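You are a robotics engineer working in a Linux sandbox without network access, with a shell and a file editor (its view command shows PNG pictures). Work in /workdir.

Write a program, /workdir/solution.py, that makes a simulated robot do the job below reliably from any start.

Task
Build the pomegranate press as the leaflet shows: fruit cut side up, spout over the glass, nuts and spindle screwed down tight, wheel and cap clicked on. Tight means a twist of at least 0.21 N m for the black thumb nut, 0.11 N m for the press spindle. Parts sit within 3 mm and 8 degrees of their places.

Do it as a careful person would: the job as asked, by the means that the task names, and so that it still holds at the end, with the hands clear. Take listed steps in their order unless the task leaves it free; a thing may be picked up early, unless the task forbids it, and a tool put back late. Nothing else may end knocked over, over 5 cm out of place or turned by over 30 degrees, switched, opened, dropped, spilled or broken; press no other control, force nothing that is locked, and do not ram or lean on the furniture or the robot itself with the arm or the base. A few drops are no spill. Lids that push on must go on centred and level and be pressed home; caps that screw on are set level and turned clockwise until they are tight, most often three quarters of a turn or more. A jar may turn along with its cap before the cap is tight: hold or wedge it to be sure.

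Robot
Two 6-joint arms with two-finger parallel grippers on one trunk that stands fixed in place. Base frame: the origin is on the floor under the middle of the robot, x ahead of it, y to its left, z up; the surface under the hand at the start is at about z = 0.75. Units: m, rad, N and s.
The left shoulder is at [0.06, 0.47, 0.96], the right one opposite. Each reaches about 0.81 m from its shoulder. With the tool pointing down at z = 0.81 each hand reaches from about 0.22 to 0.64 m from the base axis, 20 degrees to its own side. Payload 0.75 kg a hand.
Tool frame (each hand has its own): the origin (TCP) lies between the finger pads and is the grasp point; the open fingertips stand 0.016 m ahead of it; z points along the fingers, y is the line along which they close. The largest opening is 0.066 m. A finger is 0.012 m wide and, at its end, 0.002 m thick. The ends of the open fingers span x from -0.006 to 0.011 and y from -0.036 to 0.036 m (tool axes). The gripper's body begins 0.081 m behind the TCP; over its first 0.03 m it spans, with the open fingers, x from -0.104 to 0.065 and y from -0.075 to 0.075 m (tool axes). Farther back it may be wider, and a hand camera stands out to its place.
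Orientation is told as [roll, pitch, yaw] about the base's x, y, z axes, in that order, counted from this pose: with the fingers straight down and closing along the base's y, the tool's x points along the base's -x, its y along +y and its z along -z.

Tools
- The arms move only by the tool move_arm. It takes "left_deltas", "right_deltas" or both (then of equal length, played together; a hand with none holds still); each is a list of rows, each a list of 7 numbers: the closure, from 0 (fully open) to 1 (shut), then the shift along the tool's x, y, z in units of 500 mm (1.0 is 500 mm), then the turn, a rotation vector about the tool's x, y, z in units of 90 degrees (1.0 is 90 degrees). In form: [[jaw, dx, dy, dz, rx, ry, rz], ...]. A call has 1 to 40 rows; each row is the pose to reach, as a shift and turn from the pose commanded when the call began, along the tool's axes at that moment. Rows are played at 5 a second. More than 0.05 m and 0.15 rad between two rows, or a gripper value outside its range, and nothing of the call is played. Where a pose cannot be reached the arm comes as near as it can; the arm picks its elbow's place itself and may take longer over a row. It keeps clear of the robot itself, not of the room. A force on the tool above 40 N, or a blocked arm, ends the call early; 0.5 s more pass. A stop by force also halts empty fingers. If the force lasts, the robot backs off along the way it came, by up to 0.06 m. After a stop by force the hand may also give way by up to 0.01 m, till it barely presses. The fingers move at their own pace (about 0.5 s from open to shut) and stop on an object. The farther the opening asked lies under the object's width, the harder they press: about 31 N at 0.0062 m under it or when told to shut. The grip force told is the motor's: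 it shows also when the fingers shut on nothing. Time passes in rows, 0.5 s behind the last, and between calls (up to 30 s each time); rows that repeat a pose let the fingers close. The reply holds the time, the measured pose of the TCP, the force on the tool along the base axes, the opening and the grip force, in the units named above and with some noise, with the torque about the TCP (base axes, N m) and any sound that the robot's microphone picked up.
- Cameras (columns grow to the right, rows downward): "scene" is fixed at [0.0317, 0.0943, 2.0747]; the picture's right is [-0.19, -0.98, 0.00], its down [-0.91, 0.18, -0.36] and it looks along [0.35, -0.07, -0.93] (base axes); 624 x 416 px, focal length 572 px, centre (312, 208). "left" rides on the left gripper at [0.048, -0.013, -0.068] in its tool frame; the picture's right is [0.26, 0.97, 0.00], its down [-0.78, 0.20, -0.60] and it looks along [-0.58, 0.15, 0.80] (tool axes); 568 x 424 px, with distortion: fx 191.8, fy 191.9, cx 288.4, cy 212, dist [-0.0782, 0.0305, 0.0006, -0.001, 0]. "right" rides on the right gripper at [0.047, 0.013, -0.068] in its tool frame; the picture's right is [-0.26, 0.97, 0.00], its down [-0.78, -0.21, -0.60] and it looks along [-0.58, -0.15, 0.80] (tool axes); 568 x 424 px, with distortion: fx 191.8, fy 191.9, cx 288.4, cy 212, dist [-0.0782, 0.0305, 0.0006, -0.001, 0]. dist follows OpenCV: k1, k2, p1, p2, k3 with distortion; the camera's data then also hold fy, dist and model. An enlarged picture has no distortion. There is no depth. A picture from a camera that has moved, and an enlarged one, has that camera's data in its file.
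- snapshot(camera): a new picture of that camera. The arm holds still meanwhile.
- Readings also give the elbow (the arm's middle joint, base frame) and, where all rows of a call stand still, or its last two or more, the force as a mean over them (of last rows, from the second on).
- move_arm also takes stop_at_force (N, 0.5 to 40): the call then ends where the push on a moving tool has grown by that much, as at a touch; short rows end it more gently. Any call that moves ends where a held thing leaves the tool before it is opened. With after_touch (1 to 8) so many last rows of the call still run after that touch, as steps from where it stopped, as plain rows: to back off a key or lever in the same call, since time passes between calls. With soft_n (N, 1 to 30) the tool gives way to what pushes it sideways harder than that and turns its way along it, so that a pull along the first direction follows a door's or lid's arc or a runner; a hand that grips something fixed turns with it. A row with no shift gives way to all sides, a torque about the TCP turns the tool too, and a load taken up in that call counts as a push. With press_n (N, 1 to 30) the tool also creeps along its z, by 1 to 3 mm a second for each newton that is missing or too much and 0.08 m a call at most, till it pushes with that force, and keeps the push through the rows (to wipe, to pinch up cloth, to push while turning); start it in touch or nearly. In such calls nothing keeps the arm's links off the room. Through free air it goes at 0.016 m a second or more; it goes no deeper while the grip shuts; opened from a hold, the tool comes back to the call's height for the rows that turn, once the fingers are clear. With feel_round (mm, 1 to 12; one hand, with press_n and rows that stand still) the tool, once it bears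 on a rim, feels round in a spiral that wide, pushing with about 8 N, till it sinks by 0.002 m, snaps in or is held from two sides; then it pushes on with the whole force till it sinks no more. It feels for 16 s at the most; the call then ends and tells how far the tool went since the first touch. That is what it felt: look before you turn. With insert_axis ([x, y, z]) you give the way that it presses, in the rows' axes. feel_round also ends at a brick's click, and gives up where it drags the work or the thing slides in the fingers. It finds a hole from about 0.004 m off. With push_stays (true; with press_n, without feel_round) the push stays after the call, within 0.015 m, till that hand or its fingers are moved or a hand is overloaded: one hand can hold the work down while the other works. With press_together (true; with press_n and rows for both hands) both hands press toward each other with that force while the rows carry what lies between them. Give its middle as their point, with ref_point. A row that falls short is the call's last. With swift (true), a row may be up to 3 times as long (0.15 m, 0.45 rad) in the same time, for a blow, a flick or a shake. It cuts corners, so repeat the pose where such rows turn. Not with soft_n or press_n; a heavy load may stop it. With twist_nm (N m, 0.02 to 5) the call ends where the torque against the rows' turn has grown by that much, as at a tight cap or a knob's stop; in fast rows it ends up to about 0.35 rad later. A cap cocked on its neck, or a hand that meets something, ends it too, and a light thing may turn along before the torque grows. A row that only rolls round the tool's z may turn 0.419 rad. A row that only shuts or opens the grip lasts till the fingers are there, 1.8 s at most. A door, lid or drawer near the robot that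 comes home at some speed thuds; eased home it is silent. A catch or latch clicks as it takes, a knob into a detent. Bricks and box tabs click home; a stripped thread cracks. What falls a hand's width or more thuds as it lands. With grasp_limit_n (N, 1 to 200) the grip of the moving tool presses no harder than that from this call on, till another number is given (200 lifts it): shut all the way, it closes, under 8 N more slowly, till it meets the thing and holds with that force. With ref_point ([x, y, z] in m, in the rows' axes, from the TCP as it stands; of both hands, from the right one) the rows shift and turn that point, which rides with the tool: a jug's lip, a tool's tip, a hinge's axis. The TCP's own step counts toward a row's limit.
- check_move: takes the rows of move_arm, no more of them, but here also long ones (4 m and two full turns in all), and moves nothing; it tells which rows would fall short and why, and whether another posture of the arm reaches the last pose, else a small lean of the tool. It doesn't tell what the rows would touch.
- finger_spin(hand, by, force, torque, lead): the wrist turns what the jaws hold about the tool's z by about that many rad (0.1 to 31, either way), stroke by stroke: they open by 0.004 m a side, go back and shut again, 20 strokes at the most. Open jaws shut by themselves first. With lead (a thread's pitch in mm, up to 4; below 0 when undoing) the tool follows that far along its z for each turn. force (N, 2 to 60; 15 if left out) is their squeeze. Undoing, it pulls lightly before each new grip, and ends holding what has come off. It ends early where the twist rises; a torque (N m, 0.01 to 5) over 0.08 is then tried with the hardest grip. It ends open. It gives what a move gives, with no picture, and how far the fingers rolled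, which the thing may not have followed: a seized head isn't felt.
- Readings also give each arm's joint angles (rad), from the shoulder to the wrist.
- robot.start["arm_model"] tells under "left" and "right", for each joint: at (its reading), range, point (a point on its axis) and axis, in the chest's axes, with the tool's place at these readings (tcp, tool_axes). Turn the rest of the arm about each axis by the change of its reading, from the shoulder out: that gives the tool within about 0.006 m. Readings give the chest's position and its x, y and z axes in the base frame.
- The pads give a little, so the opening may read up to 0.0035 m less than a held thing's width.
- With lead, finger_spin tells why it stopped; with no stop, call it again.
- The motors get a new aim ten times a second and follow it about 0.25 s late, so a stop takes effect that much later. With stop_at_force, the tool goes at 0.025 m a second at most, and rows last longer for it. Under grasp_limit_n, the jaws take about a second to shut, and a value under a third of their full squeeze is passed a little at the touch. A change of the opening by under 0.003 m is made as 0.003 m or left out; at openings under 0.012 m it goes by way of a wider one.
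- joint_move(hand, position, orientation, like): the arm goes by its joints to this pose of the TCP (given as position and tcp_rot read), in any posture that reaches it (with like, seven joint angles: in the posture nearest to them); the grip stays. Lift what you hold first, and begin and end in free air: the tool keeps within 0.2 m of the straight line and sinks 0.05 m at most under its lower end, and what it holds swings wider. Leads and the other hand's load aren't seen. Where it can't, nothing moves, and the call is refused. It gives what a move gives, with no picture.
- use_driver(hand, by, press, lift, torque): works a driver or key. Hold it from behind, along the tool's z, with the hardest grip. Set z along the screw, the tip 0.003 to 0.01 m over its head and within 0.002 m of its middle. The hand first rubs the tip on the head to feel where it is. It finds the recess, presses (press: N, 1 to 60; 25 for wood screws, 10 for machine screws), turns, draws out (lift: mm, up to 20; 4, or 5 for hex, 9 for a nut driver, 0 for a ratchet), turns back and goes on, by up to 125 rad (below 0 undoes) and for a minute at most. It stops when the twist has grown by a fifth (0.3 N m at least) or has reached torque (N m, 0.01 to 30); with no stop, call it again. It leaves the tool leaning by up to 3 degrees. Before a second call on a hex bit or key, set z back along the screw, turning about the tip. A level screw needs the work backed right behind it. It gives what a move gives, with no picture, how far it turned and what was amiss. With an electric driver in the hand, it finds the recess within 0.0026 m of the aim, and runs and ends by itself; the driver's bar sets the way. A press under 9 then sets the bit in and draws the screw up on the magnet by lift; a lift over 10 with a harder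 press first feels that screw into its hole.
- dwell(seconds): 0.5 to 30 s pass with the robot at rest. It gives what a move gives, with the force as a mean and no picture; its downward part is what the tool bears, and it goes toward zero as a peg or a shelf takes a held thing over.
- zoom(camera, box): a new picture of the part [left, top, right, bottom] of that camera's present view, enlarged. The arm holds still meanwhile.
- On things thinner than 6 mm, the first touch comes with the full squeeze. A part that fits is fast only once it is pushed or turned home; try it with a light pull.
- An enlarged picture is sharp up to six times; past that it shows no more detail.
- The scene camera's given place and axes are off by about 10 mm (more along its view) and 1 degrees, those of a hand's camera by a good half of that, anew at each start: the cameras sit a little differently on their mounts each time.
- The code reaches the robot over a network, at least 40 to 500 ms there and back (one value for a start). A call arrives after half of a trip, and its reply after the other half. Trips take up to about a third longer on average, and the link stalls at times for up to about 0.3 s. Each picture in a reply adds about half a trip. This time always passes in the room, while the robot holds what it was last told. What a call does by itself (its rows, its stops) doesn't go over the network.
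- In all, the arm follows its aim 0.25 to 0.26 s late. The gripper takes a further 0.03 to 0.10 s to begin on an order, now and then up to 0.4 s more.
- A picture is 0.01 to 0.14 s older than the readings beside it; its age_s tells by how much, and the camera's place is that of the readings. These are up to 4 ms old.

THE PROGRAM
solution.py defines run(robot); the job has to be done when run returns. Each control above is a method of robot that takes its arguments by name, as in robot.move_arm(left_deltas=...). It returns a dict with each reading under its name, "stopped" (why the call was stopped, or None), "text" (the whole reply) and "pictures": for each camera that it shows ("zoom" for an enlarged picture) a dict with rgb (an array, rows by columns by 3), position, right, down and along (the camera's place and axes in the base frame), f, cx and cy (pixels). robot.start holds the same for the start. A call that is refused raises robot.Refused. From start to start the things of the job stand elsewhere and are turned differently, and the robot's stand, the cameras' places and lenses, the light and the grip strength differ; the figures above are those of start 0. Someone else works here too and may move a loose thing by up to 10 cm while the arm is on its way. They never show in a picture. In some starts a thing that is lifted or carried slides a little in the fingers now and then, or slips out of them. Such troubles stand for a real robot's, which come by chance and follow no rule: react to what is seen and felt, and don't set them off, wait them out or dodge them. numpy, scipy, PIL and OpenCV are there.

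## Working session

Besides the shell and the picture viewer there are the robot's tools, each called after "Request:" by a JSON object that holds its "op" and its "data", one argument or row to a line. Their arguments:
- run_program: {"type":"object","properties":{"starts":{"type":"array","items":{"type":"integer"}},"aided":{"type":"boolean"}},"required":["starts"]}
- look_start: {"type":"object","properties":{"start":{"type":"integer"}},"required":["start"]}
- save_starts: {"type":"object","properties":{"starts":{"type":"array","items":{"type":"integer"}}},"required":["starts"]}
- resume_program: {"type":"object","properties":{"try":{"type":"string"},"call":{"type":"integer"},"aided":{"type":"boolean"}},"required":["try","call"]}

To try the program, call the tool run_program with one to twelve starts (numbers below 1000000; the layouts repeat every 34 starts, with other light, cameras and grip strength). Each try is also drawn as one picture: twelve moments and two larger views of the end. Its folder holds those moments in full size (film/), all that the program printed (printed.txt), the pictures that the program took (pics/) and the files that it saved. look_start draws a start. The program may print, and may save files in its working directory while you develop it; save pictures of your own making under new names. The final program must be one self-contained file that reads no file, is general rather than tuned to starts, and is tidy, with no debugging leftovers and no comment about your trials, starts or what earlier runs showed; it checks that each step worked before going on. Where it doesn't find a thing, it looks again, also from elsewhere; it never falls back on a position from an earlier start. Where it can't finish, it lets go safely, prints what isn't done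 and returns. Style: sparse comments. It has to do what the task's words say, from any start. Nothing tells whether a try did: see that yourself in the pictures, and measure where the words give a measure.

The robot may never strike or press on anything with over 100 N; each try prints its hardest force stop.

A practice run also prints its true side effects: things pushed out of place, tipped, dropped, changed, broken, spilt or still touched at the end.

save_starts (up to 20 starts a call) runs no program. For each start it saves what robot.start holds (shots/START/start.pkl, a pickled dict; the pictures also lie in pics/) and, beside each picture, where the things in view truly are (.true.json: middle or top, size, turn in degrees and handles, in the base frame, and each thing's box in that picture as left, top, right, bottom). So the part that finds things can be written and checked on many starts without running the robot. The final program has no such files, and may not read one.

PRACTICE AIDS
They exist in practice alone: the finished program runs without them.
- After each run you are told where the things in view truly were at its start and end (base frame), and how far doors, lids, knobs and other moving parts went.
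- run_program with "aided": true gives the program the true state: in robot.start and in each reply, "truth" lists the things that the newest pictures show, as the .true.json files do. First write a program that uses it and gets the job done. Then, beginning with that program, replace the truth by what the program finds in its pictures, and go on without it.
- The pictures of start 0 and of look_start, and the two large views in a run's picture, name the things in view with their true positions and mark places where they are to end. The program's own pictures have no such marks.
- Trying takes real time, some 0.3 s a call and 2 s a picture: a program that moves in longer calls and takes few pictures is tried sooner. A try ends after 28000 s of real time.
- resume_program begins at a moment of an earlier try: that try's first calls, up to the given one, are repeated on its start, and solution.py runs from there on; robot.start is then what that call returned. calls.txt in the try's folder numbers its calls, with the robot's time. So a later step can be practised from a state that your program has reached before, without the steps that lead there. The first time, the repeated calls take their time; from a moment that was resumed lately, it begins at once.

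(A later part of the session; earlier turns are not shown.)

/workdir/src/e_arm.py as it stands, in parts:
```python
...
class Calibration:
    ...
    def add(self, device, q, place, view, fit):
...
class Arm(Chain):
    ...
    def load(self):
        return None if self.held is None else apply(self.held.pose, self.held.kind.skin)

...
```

```bash
cd /workdir && cat src/g_survey.py; cat L; cat resume.txt stop.txt; ls runs | tail -15
```

```text
# ---------------------------------------------------------------- finding the things from above

AREA = np.array([(x, y, z) for x in (0.22, 0.85) for y in (-0.5, 0.64) for z in (TABLE, TABLE + 0.06)])


def overview(robot, camera, points=AREA, detail=0.9 * MM):
    """One large picture of the scene camera, pieced together from enlarged ones."""
    lens = camera.lens
    size, centre = np.array(lens["rgb"].shape[1::-1]), np.array([lens["cx"], lens["cy"]])
    local = apply(inv(camera.camera(None)[0]), points)
    pixels = np.clip(local[:, :2] / local[:, 2:] * lens["f"] + centre, 0, size)
    tile = size // np.clip(round(local[:, 2].mean() / lens["f"] / detail), 2, 6)
    low = np.minimum(pixels.min(0).astype(int), size - tile)
    high = np.maximum(pixels.max(0).astype(int), low + tile)
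    scale = size[0] / tile[0]
    whole = np.zeros((*((high - low) * scale).astype(int)[::-1], 3), np.uint8)
    steps = [np.linspace(a, b - t, math.ceil((b - a) / t)).astype(int) for a, b, t in zip(low, high, tile)]
    for corner in itertools.product(*steps):
        part = robot.zoom(camera="scene", box=[int(v) for v in (*corner, *(corner + tile))])["pictures"]["zoom"]
        gain = scale * lens["f"] / part["f"]
        shift = (centre - low) * scale - 0.5 - gain * (np.array([part["cx"], part["cy"]]) - 0.5)
        cv2.warpAffine(np.ascontiguousarray(part["rgb"][..., :3]), np.c_[np.eye(2) * gain, shift], whole.shape[1::-1],
                       whole, borderMode=cv2.BORDER_TRANSPARENT)
    cx, cy = (centre - low) * scale
    return View({"rgb": whole, "f": lens["f"] * scale, "cx": cx, "cy": cy}, camera.camera(None)[0])


class TopView:
    """A picture laid flat on the table, a millimetre to the pixel; rows run along x, columns along y."""

    def __init__(self, view):
        self.view, self.origin = view, AREA.min(0) - (0.03, 0.03, 0)
        self.size = ((np.ptp(AREA, axis=0)[1::-1] + 0.09) / MM).astype(int)
        lens = np.array([[view.f, 0, view.centre[0]], [0, view.f, view.centre[1]], [0, 0, 1]])
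        self.H = np.linalg.inv(lens @ inv(view.T)[:3] @ np.c_[[0, MM, 0, 0], [MM, 0, 0, 0], [*self.origin, 1]])
        self.rgb = self.flatten(view.smooth)
        shown = cv2.warpPerspective(np.ones(view.size[::-1], np.uint8), self.H, self.size) > 0
        r, g, b = np.moveaxis(np.log(self.rgb + 4), 2, 0)
        middle = shown & (g > np.percentile(g[shown], 80) - 0.8)
        middle[:100] = middle[450:] = False
        warmth, blush = (v - np.median(v[middle]) for v in (r - b, r - g))
        wood = shown & (abs(warmth) < 0.22) & (abs(blush) < 0.12) & (g > np.median(g[middle]) - 0.8)
        light = cv2.blur(g * wood, (121, 121)) / np.maximum(cv2.blur(wood * np.float32(1), (121, 121)), 1e-3)
        grey = warmth < -0.35
        self.colours = {"wood": wood, "grey": grey, "red": (blush > 0.4) & (warmth > 0), "any": shown,
                        "black": grey & (g < light - 0.15), "white": grey & (g > light + 0.2),
                        "steel": grey & (g > light - 0.7), "clear": (abs(warmth + 0.28) < 0.14) & (abs(blush + 0.14) < 0.08),
                        "brass": (warmth > 0.1) & (blush < 0.1), "seeds": cv2.dilate(np.uint8(blush > 0.25), np.ones((7, 7))) > 0}
        self.edges, self.glare = oriented_edges(self.rgb), self.rgb[..., 0] > 235
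        contours = cv2.findContours(cv2.morphologyEx(np.uint8(wood), cv2.MORPH_OPEN, np.ones((9, 9))),
                                    cv2.RETR_EXTERNAL, cv2.CHAIN_APPROX_SIMPLE)[0]
        table = cv2.fillConvexPoly(np.zeros(wood.shape, np.uint8), cv2.convexHull(max(contours, key=cv2.contourArea)), 1)
        self.inland = cv2.distanceTransform(np.pad(table, 1), cv2.DIST_L2, 5)[1:-1, 1:-1] * MM
        self.leaflet = self.pale_sheet()

    def pale_sheet(self):
        """The cells of the leaflet, the one large pale thing at the back of the table."""
        pale = np.uint8(self.colours["grey"] & ~self.colours["black"] & (self.inland > 0))
        pale = cv2.morphologyEx(cv2.morphologyEx(pale, cv2.MORPH_CLOSE, np.ones((5, 5))), cv2.MORPH_OPEN, np.ones((5, 15)))
        pale[:int((0.6 - self.origin[0]) / MM)] = 0
        contours = cv2.findContours(pale, cv2.RETR_EXTERNAL, cv2.CHAIN_APPROX_SIMPLE)[0]
        sheet = np.zeros_like(pale)
        for contour in contours:
            if cv2.contourArea(contour) > 2e4 and cv2.boundingRect(contour)[2] > 300:
                cv2.fillPoly(sheet, [contour], 1)
        sheet = cv2.morphologyEx(cv2.morphologyEx(sheet, cv2.MORPH_CLOSE, np.ones((3, 91))), cv2.MORPH_OPEN, np.ones((3, 101)))
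        return cv2.dilate(sheet, np.ones((7, 15))) > 0

    def flatten(self, image):
        return cv2.warpPerspective(image, self.H, self.size, borderMode=cv2.BORDER_REPLICATE)

    def point(self, cell, height=0.0):
        """The point at this height over the table that is seen at a cell."""
        ground = self.origin + np.r_[cell, 0] * MM
        return ground + (self.view.eye - ground) * height / (self.view.eye[2] - TABLE)

    def cells(self, points):
        eye = self.view.eye
        ground = eye + (points - eye) * (eye[2] - TABLE) / (eye[2] - points[..., 2:])
        return (ground - self.origin)[..., :2] / MM

    def at_height(self, image, height):
        """Moves what an image shows at this height (mm) to the cells that lie right under it."""
        a, b = (self.cells(self.origin + np.array([k, k, height]) * MM)[::-1] for k in (0, 1))
        return cv2.warpAffine(image, np.c_[np.diag(b - a), a], self.size, flags=cv2.INTER_LINEAR | cv2.WARP_INVERSE_MAP)

    def gain(self, height):
        return 1 / (1 - height * MM / (self.view.eye[2] - TABLE))

    def circles(self, radius, height):
        """For each cell, how well a level circle of this radius and height (mm) stands over it."""
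        total = 0
        for k in range(48):
            dx, dy = heading(k * math.tau / 48)[:2] * radius * self.gain(height)
            total = total + np.roll(self.edges[(k + 1) // 2 % 12], (-round(dy), -round(dx)), (0, 1))
        return self.at_height(total / 48, height)

    def share(self, colour, inner, outer, height):
        """For each cell, the share of a level ring over it that has this colour."""
        n = int(outer * self.gain(height)) + 1
        radius = np.hypot(*np.mgrid[-n:n + 1, -n:n + 1]) / self.gain(height)
        kernel = np.float32((radius >= inner) & (radius <= outer))
        return self.at_height(cv2.filter2D(np.float32(self.colours[colour]), -1, kernel / kernel.sum()), height)

    def likeness(self, name):
        rims, colour, *ring = LOOKS[name]
        return np.mean([self.circles(*rim) for rim in rims], 0) * np.minimum(0.15 + 1.2 * self.share(colour, *ring), 1)

    def peaks(self, image, count):
        image = image * (self.inland > 0) * ~self.leaflet
        found = np.argwhere((image == maximum_filter(image, 15)) & (image > 0.3 * image.max()))
        return [(image[tuple(cell)], self.point(cell)) for cell in found[np.argsort(-image[tuple(found.T)])[:count]]]

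    def cover(self, things, margin=3):
        """The cells at which these things are seen."""
        mask = np.zeros(self.size[::-1], np.uint8)
        for thing in things:
            for skin in thing.kind.skins:
                cv2.fillConvexPoly(mask, cv2.convexHull(np.int32(self.cells(apply(thing.T, skin))[:, ::-1])), 1)
        return cv2.dilate(mask, np.ones((2 * margin + 1,) * 2)) > 0

    def patches(self, mask, gaps=3, specks=5):
        """Middle cell, long and short side, direction and area of each patch of a mask, the largest first."""
        mask = cv2.morphologyEx(mask.astype(np.uint8), cv2.MORPH_CLOSE, np.ones((gaps, gaps)))
        mask = cv2.morphologyEx(mask, cv2.MORPH_OPEN, np.ones((specks, specks)))
        found = []
        for contour in cv2.findContours(mask, cv2.RETR_EXTERNAL, cv2.CHAIN_APPROX_SIMPLE)[0]:
            corners = cv2.boxPoints(cv2.minAreaRect(contour))[:, ::-1]
            short, long = sorted((corners[1] - corners[0], corners[2] - corners[1]), key=norm)
            found.append((corners.mean(0), norm(long) * MM, norm(short) * MM, math.atan2(long[1], long[0]),
                          cv2.contourArea(contour) * MM ** 2))
        return sorted(found, key=lambda patch: -patch[4])

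    def fit(self, shape, T, others=(), shift=2.0, turn=0.0):
        doubt = spread([shift, shift, 1.5], [0.1, 0.1, turn + 0.01])
        return refine([(self.view, [(t.kind.shape, t.T) for t in others])], shape, T, doubt, T, (3, 2, 1.5, 1, 1))


class Ground:
    """Tells how far points lie inside the table's edge, and how far from anything but bare table."""

    def __init__(self, top):
        bare = cv2.morphologyEx(np.uint8(top.colours["wood"] | top.glare), cv2.MORPH_CLOSE, np.ones((5, 5))) | (top.inland < 4 * MM)
        self.origin = top.origin
        self.maps = np.dstack([top.inland, cv2.distanceTransform(bare, cv2.DIST_L2, 5) * MM])[::2, ::2].copy()

    def __call__(self, points):
        cells = np.clip((points - self.origin)[:, :2] / (2 * MM), 0, np.array(self.maps.shape[:2]) - 1).astype(int)
        return self.maps[cells[:, 0], cells[:, 1]].T


# Rims (radius, height) of each round thing; then its colour and the ring (radii, height) that has this colour.
LOOKS = {
    "pan": ([(46, 19.5), (43.2, 19.5)], "steel", 8, 36, 4),
    "basket": ([(34, 49.5), (30.6, 49.5)], "steel", 31, 33.5, 50),
    "disc": ([(29, 8.5)], "white", 7, 27, 9),
    "fruit": ([(28.1, 26.2)], "seeds", 8, 22, 26),
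    "wheel": ([(29.1, 13), (29.1, 5), (4.5, 19)], "black", 8, 26, 13),
    "plate": ([(29, 5), (29, 0), (9, 29.5)], "black", 0, 26, 6),
    "strainer": ([(24.6, 21.5), (16.4, 16)], "steel", 0, 24, 18),
    "nut": ([(16, 15.5), (4.5, 15.5)], "black", 6, 14, 16),
    "cap": ([(10.2, 11.5), (10.1, 0)], "red", 0, 8, 12),
    "glass": ([(19.8, 41.5), (20, 0), (17, 7.3)], "clear", 0, 15, 20),
    "washer": ([(12, 3.5), (4.6, 3.5)], "brass", 6, 11, 4),
    "column": ([(9.5, 139.5), (4.6, 139.5)], "steel", 5, 9, 140),
    "bush": ([(13, 25.5), (6.6, 25.5)], "red", 15, 30, 14),
}


def find_base(top):
    fits = []
    for cell, long, short, direction, _ in top.patches(top.colours["red"]):
        if 0.12 < short and long < 0.4:
            for yaw in direction + np.arange(4) * math.pi / 2:
                prior = frame(top.point(cell, 0.02) - 0.02 * UP, rz(yaw)) @ frame((0, 0.025, 0))
                doubt = np.c_[spread([12, 12, 0], [0, 0, 5])[:, [0, 1, 5]],
                              np.r_[unit(prior[:3, 3] - top.view.eye) * 0.02, 0, 0, 0], spread(0, 0.7)[:, 3:5]]
                fits.append(locate([(top.view, ())], BASE, prior, doubt))
    best = max(fits, key=lambda fit: fit.merit, default=None)
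    return best if best and best.score > 0.3 else None


def find_rack(top):
    """Finds the rack by the washers, the tops of the columns and the holder on it."""
    marks = [(top.circles(12, 21.5), RACK_SEATS["washer"]), (top.circles(13, 33.5) + top.circles(6.8, 34), [HOLDER]),
             ((top.circles(9.5, 149.5) + top.circles(4.5, 149.5)) / 2, RACK_SEATS["column"])]
    marks = [(cv2.dilate(image, np.ones((2, 2)), anchor=(0, 0))[::2, ::2], seats) for image, seats in marks]
    options = []
    for yaw in np.arange(0, 360, 1.5) * DEG:
        total = sum(np.roll(image, -np.round(rz(yaw)[:2] @ seat / 2).astype(int), (0, 1)) for image, seats in marks for seat in seats)
        options.append((total.max(), frame(top.point(2 * np.array(np.unravel_index(total.argmax(), total.shape))), rz(yaw))))
    fits = [top.fit(LOADED_RACK, T, turn=1.5) for _, T in sorted(options, key=lambda option: -option[0])[:6]]
    return max(fits, key=lambda fit: fit.score)


def turned_to(top, point, colour, marks):
    """The upright pose at a point that lays the most of these marks (mm) on a colour."""
    poses = [frame(point, rz(yaw)) for yaw in np.arange(0, 360, 2) * DEG]
    cells = [np.clip(top.cells(apply(T, np.array(marks) * MM)), 0, top.size[::-1] - 1).astype(int) for T in poses]
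    hits = np.array([top.colours[colour][tuple(c.T)].mean() for c in cells])
    hits = sum(np.roll(hits, k) for k in range(-2, 3)) / 5
    return poses[hits.argmax()], hits.max()


def find_standing(top, name, others, count=6):
    """Upright poses at which a thing of this name may stand, with a rating of each."""
    kind, found = KINDS[name], []
    shown = top.at_height(np.float32(~top.cover([t for t in others if t.name != "rack"], 0)), kind.top / MM / 2)
    for likeness, point in top.peaks(top.likeness("bush" if name == "crossbar" else name) * shown, count):
        T, backing = frame(point), 1.0
        if name == "crossbar":
            T, backing = turned_to(top, point, "red", [(s * x, y, 14) for s in (-1, 1) for x in (25, 40, 55, 84) for y in (-10, 10)])
        elif name == "pan":
            T, _ = turned_to(top, point, "grey", [(x, -y, 10) for y in range(52, 80, 4) for x in (-6, 0, 6)])
        fit = top.fit(kind.shape, T, others, turn=2.0 if kind.symmetry else 0.0)
        found.append((backing * math.sqrt(max(likeness, 0) * fit.score), level(fit.T)))
    return found


def find_lying(top, name, others):
    """The best match of a long metal thing that lies where none of the others is."""
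    kind, image = KINDS[name], top.view.steeliness(0.7)
    for thing in others:
        for skin in thing.kind.skins if thing.name != "rack" else ():
            cv2.fillConvexPoly(image, cv2.convexHull(np.int32(top.view.pixels(apply(thing.T, skin)))), -0.5)
    flat = top.flatten(np.maximum(image, 0))
    spots = cv2.blur(flat, (15, 15)) - 2 * cv2.blur(flat, (75, 75))
    fits = []
    for _, point in top.peaks(top.at_height(spots, 15), 4):
        for yaw in np.arange(4) * math.pi / 2:
            centre = [*point[:2], TABLE + kind.width / 2 + 2 * MM, yaw, 5 * DEG]
            fits.append(match_metal([(top.view, image)], kind, centre, [9 * MM, 9 * MM, 2 * MM, 0.6, 5 * DEG], 6))
    return max(fits, key=lambda fit: fit.score, default=Fit(frame()))


def survey(top, wanted, known):
    """Finds things like the wanted ones, the plainest first, apart from each other and from the known ones."""
    found, names = [], [thing.name for thing in wanted]
    options = [(rating, name, T) for name in sorted(set(names) & {*LOOKS, "crossbar"}) for rating, T in find_standing(top, name, known)]

    def familiar(name, T):
        return any(t.name == name and t.T is not None and norm(offset(t.T, T)[:2]) < 7 * MM for t in wanted)

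    for rating, name, T in sorted(options, key=lambda option: -option[0] - 0.1 * familiar(*option[1:])):
        thing = Thing(name, T)
        others = np.vstack([t.obstacles() for t in known + found])
        free = distances(apply(T, thing.kind.skin * (0.7, 0.7, 0) + (0, 0, 0.008)), others).min() > 0
        if rating > (0.18 if name == "glass" else 0.3) and free and sum(t.name == name for t in found) < names.count(name):
            if not familiar(name, T):  #DBG
                log(f"found {name} {rating:.2f} {T[:2, 3] * 1e3}")  #DBG
            found.append(thing)
    for name in ("spindle", "column"):
        if sum(t.name == name for t in found) < names.count(name):
            fit = find_lying(top, name, known + found)
            if not familiar(name, fit.T):  #DBG
                log(f"found lying {name} {fit.score:.2f} {fit.T[:3, 3] * 1e3} tilt {tilt_of(fit.T) / DEG:.0f}")  #DBG
            found += [Thing(name, fit.T)] if fit.score > 0.48 else []
    return found


def find_clutter(top, things):
    """Obstacles for the leaflet, which leans back, and for whatever else is on the table."""
    rows = []
    if top.leaflet.any():
        x, y = top.origin[:2, None] + np.array(np.nonzero(top.leaflet)) * MM
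        foot = y[x < x.min() + 0.04]
        rows += [[x.min() + 0.155 + 0.2 * h, (foot.min() + foot.max()) / 2, 0.15, np.ptp(foot) / 2, 0, 0, 0, TABLE + h + 0.1, 1, 0]
                 for h in (0, 0.1, 0.2)]
    plain = top.colours["wood"] | top.glare | top.cover(things, 6)
    plain |= cv2.dilate(np.uint8(top.leaflet), np.ones((21, 61))) > 0
    strange = np.uint8(top.colours["any"] & (top.inland > 6 * MM) & ~plain)
    strange = cv2.morphologyEx(cv2.morphologyEx(strange, cv2.MORPH_CLOSE, np.ones((7, 7))), cv2.MORPH_OPEN, np.ones((11, 11)))
    for row in range(0, int((0.8 - top.origin[0]) / MM), 50):
        for y, x, width, length, _ in cv2.connectedComponentsWithStats(strange[row:row + 50])[2][1:]:
            middle = top.point((row + x + length / 2, y + width / 2))
            rows.append([*middle[:2], length * MM / 2, width * MM / 2, 0, 0, 0, TABLE + min(0.05, width * MM + 0.01), 1, 0])
    return np.array(rows).reshape(-1, 10)
#!/bin/bash
# L run [n]: short log
grep -v '\[k' /workdir/runs/$1/log.txt | grep -v '^    [lr]' | tail -${2:-60} | cut -c1-200
036_start0 859
036_start0 967
036_start0 1020
036_start0 1107
036_start0 1339
036_start0 1464
none
035_start3
035_start4
035_start6
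035_start7
035_start8
035_start9
036_start0
036_start3
036_start7
037_start0
038_start0
038_start3
038_start7
039_start0
040_start0
```

```bash
cd /workdir && ./L 040_start0 120; ls runs/040_start0/k | grep png | tail -60 | tr '\n' ' '; cat runs/040_start0/printed.txt | tail
```

```text
  sight press score 0.55 n 1321 surprise 3.7 [ 0.5  0.6 -0.   0.1 -0.6 -0.5]
settle 2 [ 0.5  0.2 -0.4  0.3 -0.  -0.2]
  probe over cap thought [-0.2 -0.3] foot 219.9 TRUE [-0.5  1.5] foot 217 tilt 0 yaw -23.0 F [-2.9 -7.2 -1.2]
  sink [-0.2  0.7  4.9 -0.3 -0.8  0.3]
  press 3 at [ -2.2  -9.3 233.8] [ 8.9 10.6  2.7] the right tool went since the first touch: [-0.0013, -0.0011, 0.0]
  probe stuck cap thought [-0.  -1.5] foot 216.2 TRUE [-0.5  0.5] foot 213 tilt 1 yaw -22.0 F [ 8.9 10.6  2.7]
settle 2 [ 5.  -0.2  2.6  0.8 -0.9 -0.3]
  vantage 0.74 [-44.  44.  15.]
  sight cap score 0.81 n 164 surprise 0.1 [-0.1  0.   0.   0.3  0.7 -0. ]
  sight press score 0.55 n 1398 surprise 2.4 [ 0.1  0.  -0.1  0.  -0.6 -0. ]
settle 2 [ 0.4 -0.5 -1.4  0.1 -0.3  0.1]
  probe over cap thought [-0.7 -0.2] foot 220.9 TRUE [-1.5  1.5] foot 218 tilt 0 yaw -24.0 F [0.5 2.  2. ]
  sink [-0.1  0.9  4.9 -0.2 -0.8  0.1]
  press 3 at [ -2.5  -9.6 233.6] [ 8.4 11.5  5.4] the right tool went since the first touch: [-0.0012, -0.001, 0.0]
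  probe stuck cap thought [-0.3 -1.6] foot 216.2 TRUE [-0.5  0.5] foot 213 tilt 1 yaw -22.0 F [ 8.4 11.5  5.4]
settle 2 [ 6.7 -1.2  5.6  0.9 -0.7 -0.9]
  vantage 0.74 [-44.  44.  15.]
  sight cap score 0.81 n 165 surprise 0.1 [-0.1  0.1  0.   0.4  0.8 -0.1]
  sight press score 0.54 n 1424 surprise 2.6 [ 0.3 -0.3  0.   0.  -0.6 -0. ]
settle 4 [ 0.4 -0.7 -1.2 -0.1  0.2 -0. ]
  probe over cap thought [-0.9 -0.3] foot 220.8 TRUE [-0.5  1.5] foot 218 tilt 1 yaw -24.0 F [0.3 2.9 2.5]
  sink [-0.6  0.5  5.   0.2 -0.6  0. ]
  press 3 at [ -3.1  -9.7 233.4] [4.9 7.4 3. ] the right tool went since the first touch: [-0.0012, -0.0005, 0.0]
  probe stuck cap thought [-0.6 -1.8] foot 216.0 TRUE [-0.5  0.5] foot 214 tilt 1 yaw -23.0 F [4.9 7.4 3. ]
settle 2 [ 3.8 -2.6 -2.   0.1 -0.5 -0.8]
  vantage 0.73 [-44.  44.  15.]
  sight cap score 0.81 n 169 surprise 0.0 [-0.1  0.  -0.   0.1  0.6  0. ]
  sight press score 0.55 n 1384 surprise 3.3 [ 0.1  0.5  0.1  0.1 -0.7  0.1]
settle 4 [ 0.3 -0.8 -1.8  0.   0.2 -0.4]
  probe over cap thought [-1.1  0.7] foot 221.3 TRUE [-1.5  2.5] foot 219 tilt 1 yaw -24.0 F [-3.5 -7.   4. ]
  sink [-0.4  0.3  4.4  0.2 -0.6 -0.1]
  press 3 at [ -1.4  -8.7 233. ] [ 5.2  5.7 -1.9] the right tool went since the first touch: [-0.0011, -0.0014, 0.0001]
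  probe stuck cap thought [ 0.6 -0.7] foot 215.7 TRUE [-0.5  1.5] foot 213 tilt 3 yaw -22.0 F [ 5.2  5.7 -1.9]
settle 2 [ 0.6  1.8  3.8  0.7 -0.8  0.4]
  vantage 0.74 [-44.  44.  15.]
  sight cap score 0.76 n 183 surprise 1.8 [-0.6  0.   0.6  0.1  3.4  0.3]
  sight press score 0.56 n 1316 surprise 2.9 [-0.2 -0.4 -0.1  0.1 -0.6 -0. ]
settle 3 [ 0.5 -0.3 -1.1 -0.1 -0.  -0.1]
  probe over cap thought [-1.3 -0.8] foot 220.6 TRUE [-1.5  1.5] foot 218 tilt 0 yaw -27.0 F [0.1 0.6 2.2]
  sink [-0.1  0.4  4.6  0.1 -0.5  0.2]
  press 3 at [ -2.7 -10.3 232. ] [ 9.4 15.8  4.4] the right tool went since the first touch: [-0.0013, -0.0011, -0.0001]
  probe stuck cap thought [-0.4 -1.7] foot 215.9 TRUE [-0.5  0.5] foot 213 tilt 1 yaw -25.0 F [ 9.4 15.8  4.4]
settle 2 [ 5.2 -1.2  0.6  0.6 -1.2 -0.6]
  vantage 0.72 [-44.  44.  15.]
  sight cap score 0.75 n 182 surprise 0.0 [-0.1  0.   0.   0.1  0.5  0. ]
  sight press score 0.54 n 1400 surprise 3.9 [-0.5 -0.3  0.3  0.2 -0.4 -0.6]
settle 2 [ 0.1  0.1 -1.5 -0.4 -0.1  0. ]
  probe over cap thought [ 0.6 -0.4] foot 221.0 TRUE [0.5 0.5] foot 219 tilt 0 yaw -28.0 F [-0.8 -0.7  2.5]
  sink [-0.1  1.4  4.2  0.4 -0.7  0.1]
  sight press score 0.60 n 1648 surprise 0.6 [-0.7 -0.6  0.1  0.  -0.2  0.1]
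  sight cap score 0.89 n 183 surprise 6.2 [-0.8  0.6  4.9  0.1 -0.2  0. ]
seated cap [-0.6 -0.8  4.9] tilt 0.3 yaw 0.0 at [ -0.8  -0.7 217.9] 
TROUBLE the cap does not sit right
=== checkpoint 2047 cpu 110 next cap
  base 0.60 [-0.1  0.   0.8  0.   0.1  0.1]
  rack 0.76 [-1.6 -0.8 -0.1 -0.  -0.   0.5]
plan cap [(7.3, True), (9.1, False), (9.1, False), (9.2, False)]
pick cap left az 30 tilt -41 1
  sight cap score 0.93 n 155 surprise 0.8 [ 0.6  1.7  1.2  0.1 -0.3 -0. ]
settle 2 [-0.7 -0.2  0.4 -0.  -0.2 -0.2]
settle 1 [ 0.2 -0.3 -0.   0.  -0.2 -0.1]
  vantage 0.78 [-44.  22.  15.]
  sight cap score 0.83 n 150 surprise 2.9 [ 0.1  0.3 -0.8 -1.4  0.3  0.6]
  sight press score 0.55 n 2176 surprise 5.9 [ 2.4  0.8  1.4 -0.  -0.7  0.5]
settle 4 [-0.6  0.  -1.6 -0.   0.6  0. ]
  probe over cap thought [-0.2  0.7] foot 221.1 TRUE [0.5 1.5] foot 217 tilt 4 yaw -29.0 F [-0.3 -0.6  7.8]
  sink [ 0.4 -0.2  5.1 -0.2 -0.7  0.1]
  press 3 at [ -3.2  -8.4 234. ] [-2.8 -3.7  8.2] the left tool went since the first touch: [0.0004, 0.001, 0.0001]
  probe stuck cap thought [-0.7  0.6] foot 216.3 TRUE [-0.5  1.5] foot 213 tilt 1 yaw -33.0 F [-2.8 -3.7  8.2]
settle 2 [-0.  -1.3  2.4 -0.7 -0.5 -0.2]
  vantage 0.77 [-44.  22.  15.]
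  sight cap score 0.84 n 151 surprise 0.3 [-0.3  0.1  0.2  0.8  1.  -0.1]
  sight press score 0.57 n 1999 surprise 3.7 [-0.1  0.1  1.3 -0.  -0.7  0.1]
settle 4 [-0.7 -0.2 -1.3 -0.1  0.5  0.1]
  probe over cap thought [-0.5  0.8] foot 220.8 TRUE [-0.5  1.5] foot 217 tilt 5 yaw -28.0 F [-3.3  7.1  0.3]
  sink [ 0.3  0.   5.4 -0.1 -0.7 -0.2]
  press 3 at [ -2.3  -8.8 233.9] [-3.6  1.5  7. ] the left tool went since the first touch: [0.0001, 0.0002, 0.0002]
  probe stuck cap thought [-0.6  0.3] foot 216.5 TRUE [-0.5  1.5] foot 213 tilt 1 yaw -27.0 F [-3.6  1.5  7. ]
settle 2 [-4.5 -2.8  4.  -1.1 -0.2 -0.7]
  vantage 0.76 [-44.  22.  15.]
  sight cap score 0.85 n 152 surprise 0.3 [-0.1  0.1  0.2  0.7  0.6 -0.2]
  sight press score 0.55 n 1979 surprise 3.3 [-0.6  0.4  1.5  0.1 -0.5  0.2]
settle 4 [-0.5  0.1 -1.2 -0.2  0.3  0.4]
  probe over cap thought [-0.1  0.7] foot 220.7 TRUE [0.5 1.5] foot 217 tilt 5 yaw -28.0 F [-0.3 -0.5  7. ]
  sink [ 0.3  0.1  5.2 -0.3 -0.7  0.1]
  press 3 at [ -3.   -8.7 233.1] [-8.3 14.5  7.4] the left tool went since the first touch: [0.0002, 0.001, 0.0]
  probe stuck cap thought [-0.4  0.4] foot 216.1 TRUE [-0.5  1.5] foot 213 tilt 1 yaw -33.0 F [-8.3 14.5  7.4]
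settle 2 [-0.2 -0.1  7.2 -1.2 -0.9 -0.2]
  vantage 0.75 [-44.  22.  15.]
  sight cap score 0.83 n 156 surprise 0.2 [-0.1  0.1  0.2  0.7  0.7 -0.2]
  sight press score 0.54 n 1964 surprise 2.5 [-0.1 -0.1  1.6  0.1 -0.5 -0. ]
settle 4 [-0.6  0.8 -2.5  0.4  0.5 -0.1]
  probe over cap thought [0.4 1.6] foot 222.0 TRUE [1.5 2.5] foot 219 tilt 0 yaw -28.0 F [ 0.1 -3.5  7. ]
  sink [ 1.9 -1.8 10.7 -0.6 -1.4 -0.2]
  press 3 at [ -2.1  -8.9 233.3] [-1.4  0.   3.9] the left tool went since the first touch: [-0.0024, 0.0017, -0.0048] | stopped in row 12 (left hand): it sank and bears again, or is held from two sid
  probe stuck cap thought [-0.2  0.5] foot 216.7 TRUE [0.5 1.5] foot 213 tilt 8 yaw -28.0 F [-1.4  0.   3.9]
  vantage 0.75 [-44.  22.  15.]
  sight cap score 0.80 n 173 surprise 7.4 [-1.2  0.5  0.2  3.3  6.9 -0.5]
  sight press score 0.56 n 1994 surprise 3.6 [ 0.7 -0.2  1.6 -0.  -0.7 -0.1]
settle 3 [-0.4  0.4 -1.4  0.   0.2  0. ]
  probe over cap thought [-0.6  0.1] foot 220.9 TRUE [-0.5  1.5] foot 218 tilt 1 yaw -28.0 F [-0.7 -1.3  4.8]
  sink [ 0.3 -0.5  4.8 -0.3 -0.7  0. ]
  press 3 at [ -4.5  -9.5 230.8] [ 2.6 -4.4  3.9] the left tool went since the first touch: [0.0009, 0.0016, 0.0]
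  probe stuck cap thought [-1.9  0.5] foot 215.6 TRUE [-1.   1.5] foot 213 tilt 2 yaw -30.0 F [ 2.6 -4.4  3.9]
settle 2 [ 1.5  0.3 -0.3 -0.  -0.3  0. ]
  vantage 0.68 [-44.  44.  15.]
  sight cap score 0.80 n 172 surprise 0.1 [-0.   0.   0.1  0.3  0.6 -0.1]
  sight press score 0.56 n 2279 surprise 4.5 [ 0.6  1.4  1.4  0.2 -0.6 -0.5]
settle 4 [-0.6  1.2 -2.1  0.5  0.5  0.1]
  probe over cap thought [1.6 0.3] foot 221.6 TRUE [2.  1.6] foot 219 tilt 1 yaw -28.0 F [ 3.1 -7.6  2.2]
  sink [ 1.7 -2.1 10.3 -0.7 -1.2 -0.5]
  press 3 at [ -3.2 -11.8 231.2] [0.7 0.8 1.7] the left tool went since the first touch: [-0.0026, 0.0034, -0.005] | stopped in row 12 (left hand): it sank and bears again, or is held from two sides; 
  probe stuck cap thought [-0.8 -1.6] foot 216.3  F [0.7 0.8 1.7]
settle 1 [-0.5 -0.3  1.9 -0.  -0.1 -0.2]
TROUBLE the cap does not go into its place
=== checkpoint 2177 cpu 132 next cap
TROUBLE there is no place to put the cap down
=== checkpoint 2177 cpu 132 next cap
  sink [  6.1  -3.  217.8  -1.   -2.5  -1.1]
FINISHED ['cap']
058_press.png 059_cap.png 060_over.png 061_cap.png 062_cap.png 063_press.png 064_press.png 065_cap.png 066_press.png 067_press.png 068_cap.png 069_press.png 070_press.png 071_cap.png 072_press.png 073_press.png 074_press.png 075_cap.png 076_over.png 077_cap.png 078_cap.png 079_press.png 080_press.png 081_cap.png 082_press.png 083_press.png 084_cap.png 085_press.png 086_press.png 087_cap.png 088_press.png 089_press.png 090_cap.png 091_press.png 092_press.png 093_cap.png 094_press.png 095_press.png 096_press.png 097_cap.png 098_over.png 099_cap.png 100_cap.png 101_press.png 102_press.png 103_cap.png 104_press.png 105_press.png 106_cap.png 107_press.png 108_press.png 109_cap.png 110_press.png 111_press.png 112_cap.png 113_press.png 114_press.png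 115_cap.png 116_press.png 117_press.png Setback with the cap: the cap does not sit right
Setback with the cap: the cap does not sit right
Setback with the cap: the cap does not sit right
Setback with the cap: the cap does not sit right
Setback with the cap: the cap does not sit right
Setback with the cap: the cap does not go into its place
Setback with the cap: there is no place to put the cap down
While standing back: there is no place to put the cap down
```

```bash
cd /workdir && ls; ls shots | head -40 | tr '\n' ' '; python - <<'E'
import json,glob
f=sorted(glob.glob('shots/0/pics/*scene*.true.json'))[0]
d=json.load(open(f))
T=d['things'] if isinstance(d,dict) else d
for x in T:
    if any(k in x['name'] for k in ('cap','wheel','spindle','nut','washer')): print(x)
E
```

```text
L
__pycache__
build.py
cal0.pkl
cal1_0.pkl
cal1_14.pkl
cal1_7.pkl
debug.py
dev.py
ed.py
exp1.py
fitarm.py
fr.pkl
fr.py
fr2.py
fr3.py
fr4.py
kin.py
lay.py
ld.py
m_collect.py
m_enter.py
m_exp.py
m_exp2.py
m_fric.py
m_run.py
meas.py
mont.py
ov.py
p1.py
p2.py
p3.py
pics
plot.py
resume.txt
runs
servo.py
sfm.py
shots
sim.py
sim_extra.py
solution.py
src
src_031
st.py
start0
stop.txt
t.py
t0.txt
t1.txt
t2.py
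t_survey.py
tmp.pkl
v
0 1 10 11 12 13 14 15 16 17 18 19 2 3 4 5 6 7 8 9 {'name': 'brass washer', 'centre': [0.474, -0.17, 0.77], 'size': [0.024, 0.024, 0.004], 'yaw': -89.0, 'tilt': 0, 'foot_top_z': [0.768, 0.772], 'box': [386, 215, 396, 225]}
{'name': 'brass washer', 'centre': [0.475, -0.23, 0.77], 'size': [0.024, 0.024, 0.004], 'yaw': -89.0, 'tilt': 0, 'foot_top_z': [0.768, 0.772], 'box': [410, 210, 420, 220]}
{'name': 'black thumb nut', 'centre': [0.609, -0.141, 0.758], 'size': [0.032, 0.032, 0.016], 'yaw': -152.0, 'tilt': 0, 'foot_top_z': [0.75, 0.766], 'box': [360, 168, 373, 181]}
{'name': 'black thumb nut', 'centre': [0.312, -0.152, 0.758], 'size': [0.032, 0.032, 0.016], 'yaw': 76.0, 'tilt': 0, 'foot_top_z': [0.75, 0.766], 'box': [392, 280, 406, 294]}
{'name': 'press spindle', 'centre': [0.618, -0.278, 0.762], 'size': [0.026, 0.026, 0.065], 'yaw': 153.0, 'tilt': 79, 'foot_top_z': [0.743, 0.78], 'box': [414, 149, 426, 174]}
```

```bash
cd /workdir && python - <<'E'
import json,glob
for s in (0,1,2,5):
  f=sorted(glob.glob(f'shots/{s}/pics/*scene*.true.json'))[0]
  d=json.load(open(f))
  T=d['things'] if isinstance(d,dict) else d
  for x in T:
    if any(k in x['name'] for k in ('cap','wheel')): print(s,x)
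E
ls runs/040_start0/; ls runs/040_start0/pics | tail -5; cat st.py; cat mont.py
```

```text
calls.txt
film
film.png
k
log.txt
pics
printed.txt
solution.py
state1504.pkl
state1536.pkl
state1621.pkl
state1739.pkl
state1817.pkl
state1915.pkl
state2047.pkl
state2177.pkl
2243_zoom.png
2251_zoom.json
2251_zoom.png
2254_zoom.json
2254_zoom.png
"""Loads a checkpoint offline."""
import glob,os,sys
exec(''.join(open(f).read() for f in sorted(glob.glob('/workdir/src/*.py')))+'\n'+open('/workdir/debug.py').read())
def log(*a): print(*a)
def keep(*a): pass
def load(run,n):
    class U(pickle.Unpickler):
        def persistent_load(s,k): return None if k=='robot' else globals().get(k[6:],Ground) if k.startswith('class ') else KINDS[k]
    c=U(open(f'/workdir/runs/{run}/state{n}.pkl','rb')).load()
    c.to_do=seats()[len(seats())-len(c.to_do):]
    return c
import sys
from PIL import Image
def mont(files, out, cols=2, scale=1.0):
    ims=[Image.open(f).convert('RGB') if isinstance(f,str) else Image.fromarray(f) for f in files]
    ims=[i.resize((int(i.width*scale),int(i.height*scale)),Image.LANCZOS) if scale!=1 else i for i in ims]
    w=max(i.width for i in ims);h=max(i.height for i in ims)
    rows=(len(ims)+cols-1)//cols
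    M=Image.new('RGB',(w*cols,h*rows))
    for k,i in enumerate(ims): M.paste(i,((k%cols)*w,(k//cols)*h))
    M.save(out)
if __name__=='__main__':
    mont(sys.argv[4:],sys.argv[1],int(sys.argv[2]),float(sys.argv[3]))
```

```bash
cd /workdir && python mont.py v/cap.png 3 0.9 runs/040_start0/k/061_cap.png runs/040_start0/k/062_cap.png runs/040_start0/k/075_cap.png runs/040_start0/k/099_cap.png runs/040_start0/k/100_cap.png runs/040_start0/k/097_cap.png
```

```text
(no output)
```

View /workdir/v/cap.png

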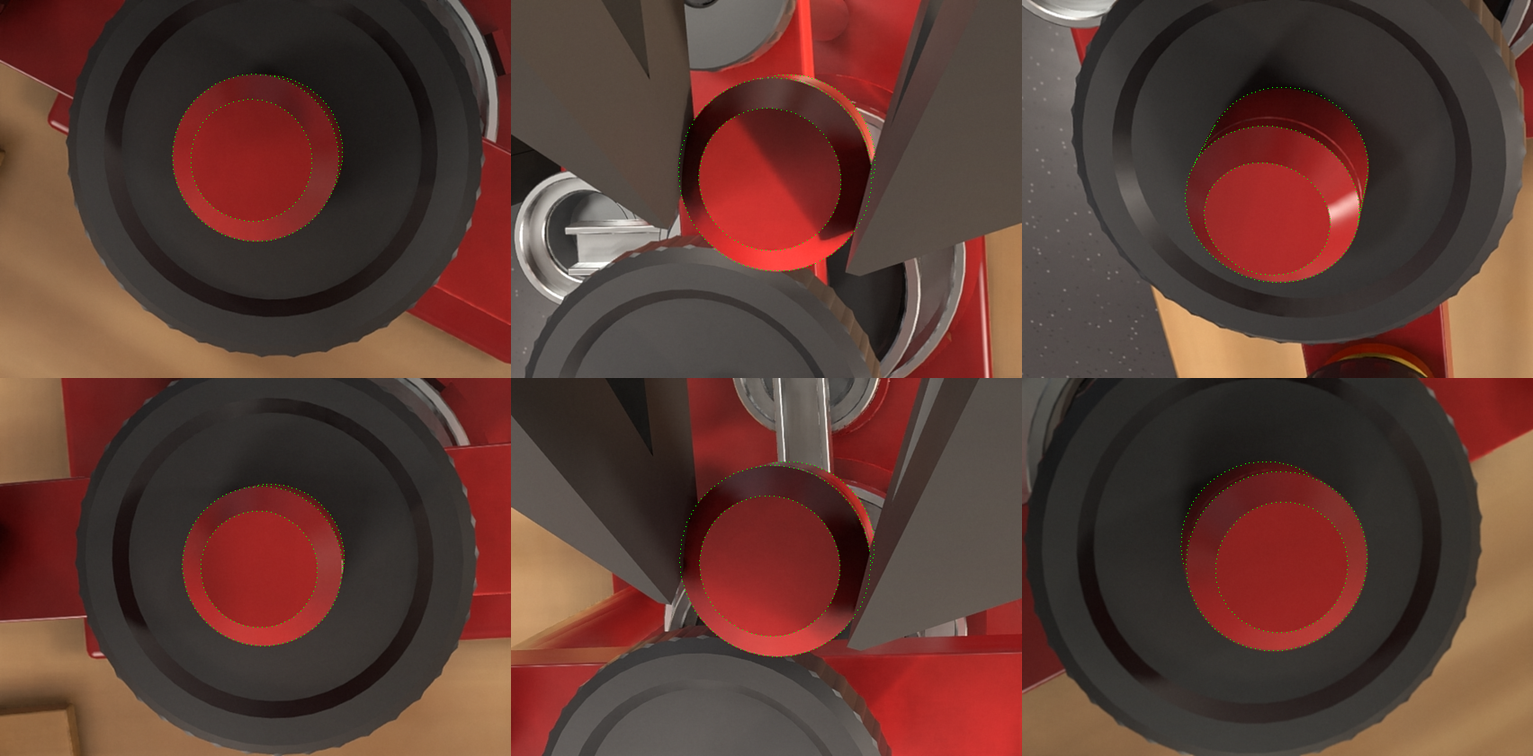

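```bash
cd /workdir && grep -l 'cap' shots/*/pics/*.true.json | head; python - <<'E'
import json,glob
seen=set()
for f in sorted(glob.glob('shots/*/pics/*.true.json'))[:12]:
  d=json.load(open(f))
  T=d['things'] if isinstance(d,dict) else d
  for x in T:
    if x['name'] not in seen: seen.add(x['name']); print(x['name'],x['size'],x['foot_top_z'])
E
```

```text
red press base [0.19, 0.169, 0.192] [0.75, 0.942]
small juice glass [0.041, 0.041, 0.042] [0.75, 0.792]
small steel strainer [0.049, 0.049, 0.022] [0.75, 0.772]
steel juice pan [0.092, 0.126, 0.02] [0.75, 0.77]
white drain disc [0.058, 0.058, 0.009] [0.75, 0.759]
pomegranate half [0.056, 0.056, 0.027] [0.75, 0.777]
perforated press basket [0.068, 0.068, 0.05] [0.75, 0.8]
black press plate [0.058, 0.058, 0.03] [0.75, 0.78]
red crossbar [0.176, 0.028, 0.026] [0.75, 0.776]
press column [0.019, 0.019, 0.14] [0.76, 0.9]
brass washer [0.024, 0.024, 0.004] [0.768, 0.772]
black thumb nut [0.032, 0.032, 0.016] [0.75, 0.766]
press spindle [0.026, 0.026, 0.065] [0.743, 0.78]
```

```bash
cd /workdir && ./L 040_start0 1000 | head -42
```

```text
  base 0.58 [0.  0.2 0.8 0.  0.1 0.3]
  rack 0.76 [-1.6 -0.8 -0.1 -0.  -0.   0.5]
plan wheel [(0.4, True)]
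pick wheel right az 345 tilt -12 1
  sight wheel score 0.74 n 438 surprise 0.7 [-2.9 -0.6  0.8 -0.   0.   0. ]
settle 0 [-0.1  0.3 -0.   0.3 -0.2 -0.1]
settle 0 [-0.3  0.2 -1.1  0.3 -0.3 -0.1]
  vantage 0.54 [-22. -44.  15.]
  sight wheel score 0.70 n 468 surprise 0.3 [ 0.4 -0.7  0.1  0.2 -0.1  0. ]
  sight press score 0.56 n 1977 surprise 0.1 [-0.1  0.3  0.3 -0.  -0.1 -0. ]
settle 4 [-1.2 -1.2 -3.2 -0.4  0.3  0.1]
  probe over wheel thought [-1.4  1.2] foot 213.7 TRUE [-2.5  1.5] foot 212 tilt 0 yaw 57.0 F [ 8.8 11.4  1.9]
  sink [ 0.2 -0.6  1.2  0.1 -0.1 -0.2]
  sink [ 0.5 -0.1  2.8  0.4 -0.2 -0.2]
  sight press score 0.56 n 1347 surprise 0.5 [ 0.2  0.5  0.2  0.1 -0.   0.2]
  sight wheel score 0.71 n 496 surprise 0.3 [ 0.1  0.6  1.   0.1 -0.1 -0. ]
seated wheel [-0.6  0.1  1. ] tilt 0.1 yaw 0.0 at [ -0.8   0.2 201. ] TRUE [-1.5  0.5] foot 200 tilt 0 yaw 56.0
=== checkpoint 1504 cpu 6 next wheel
  base 0.59 [-0.1 -0.5  1.1 -0.   0.1  0.1]
  rack 0.76 [-1.6 -0.8 -0.1 -0.  -0.   0.5]
  sight wheel score 0.63 n 464 surprise 0.0 [ 0.3  0.  -0.2 -0.2 -0.  -0. ]
settle 3 [ 0.3  0.3 -0.2  0.4 -0.1  0. ]
  press 10 at [  2.8   0.3 236.6] [ 3.3  4.2 12.3] 
  press 16 at [  2.9   0.5 236.4] [-1.1 -2.7 18.9] 
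  press 22 at [  3.4   0.6 235.4] [-3.8 -4.4 25.6] heard: snap
settle 2 [ 0.4 -2.   7.2  0.7 -0.6 -0.1]
  sight press score 0.53 n 1367 surprise 0.9 [ 0.3  0.7  0.1  0.3 -0.2  0.2]
  sight wheel score 0.65 n 557 surprise 1.2 [ 0.5  0.5  2.  -0.3  0.  -0. ]
seated wheel [-0.5  0.5  2. ] tilt 0.3 yaw 0.0 at [ -0.8   0.6 200. ] TRUE [-0.5  0.5] foot 198 tilt 0 yaw 57.0
=== checkpoint 1536 cpu 9 next cap
  base 0.59 [-0.4 -1.2  0.9  0.   0.1 -0.1]
  rack 0.76 [-1.6 -0.8 -0.1 -0.  -0.   0.5]
plan cap [(6.2, True), (8.5, False), (8.5, False), (8.5, False)]
pick cap left az 45 tilt -41 1
  sight cap score 0.91 n 174 surprise 10.7 [ 1.4  0.7  4.8 -0.2 -0.1 -0. ]
settle 0 [-0.9  0.   0.  -0.2 -0.1 -0.1]
settle 0 [ 0.2 -0.4 -0.7 -0.  -0.  -0. ]
  vantage 0.77 [22. 44. 15.]
  sight cap score 0.83 n 148 surprise 1.8 [ 0.5 -0.4 -0.9 -0.1  0.1  0. ]
  sight press score 0.58 n 2652 surprise 2.7 [ 1.  -2.2  1.9 -0.3 -0.2  0.1]
settle 4 [-0.3  0.4 -2.5  0.3  0.1  0.1]
  probe over cap thought [0.2 0.4] foot 222.0 TRUE [1.5 0.5] foot 219 tilt 1 yaw -131.0 F [ 9.6 -8.3  2.5]
```

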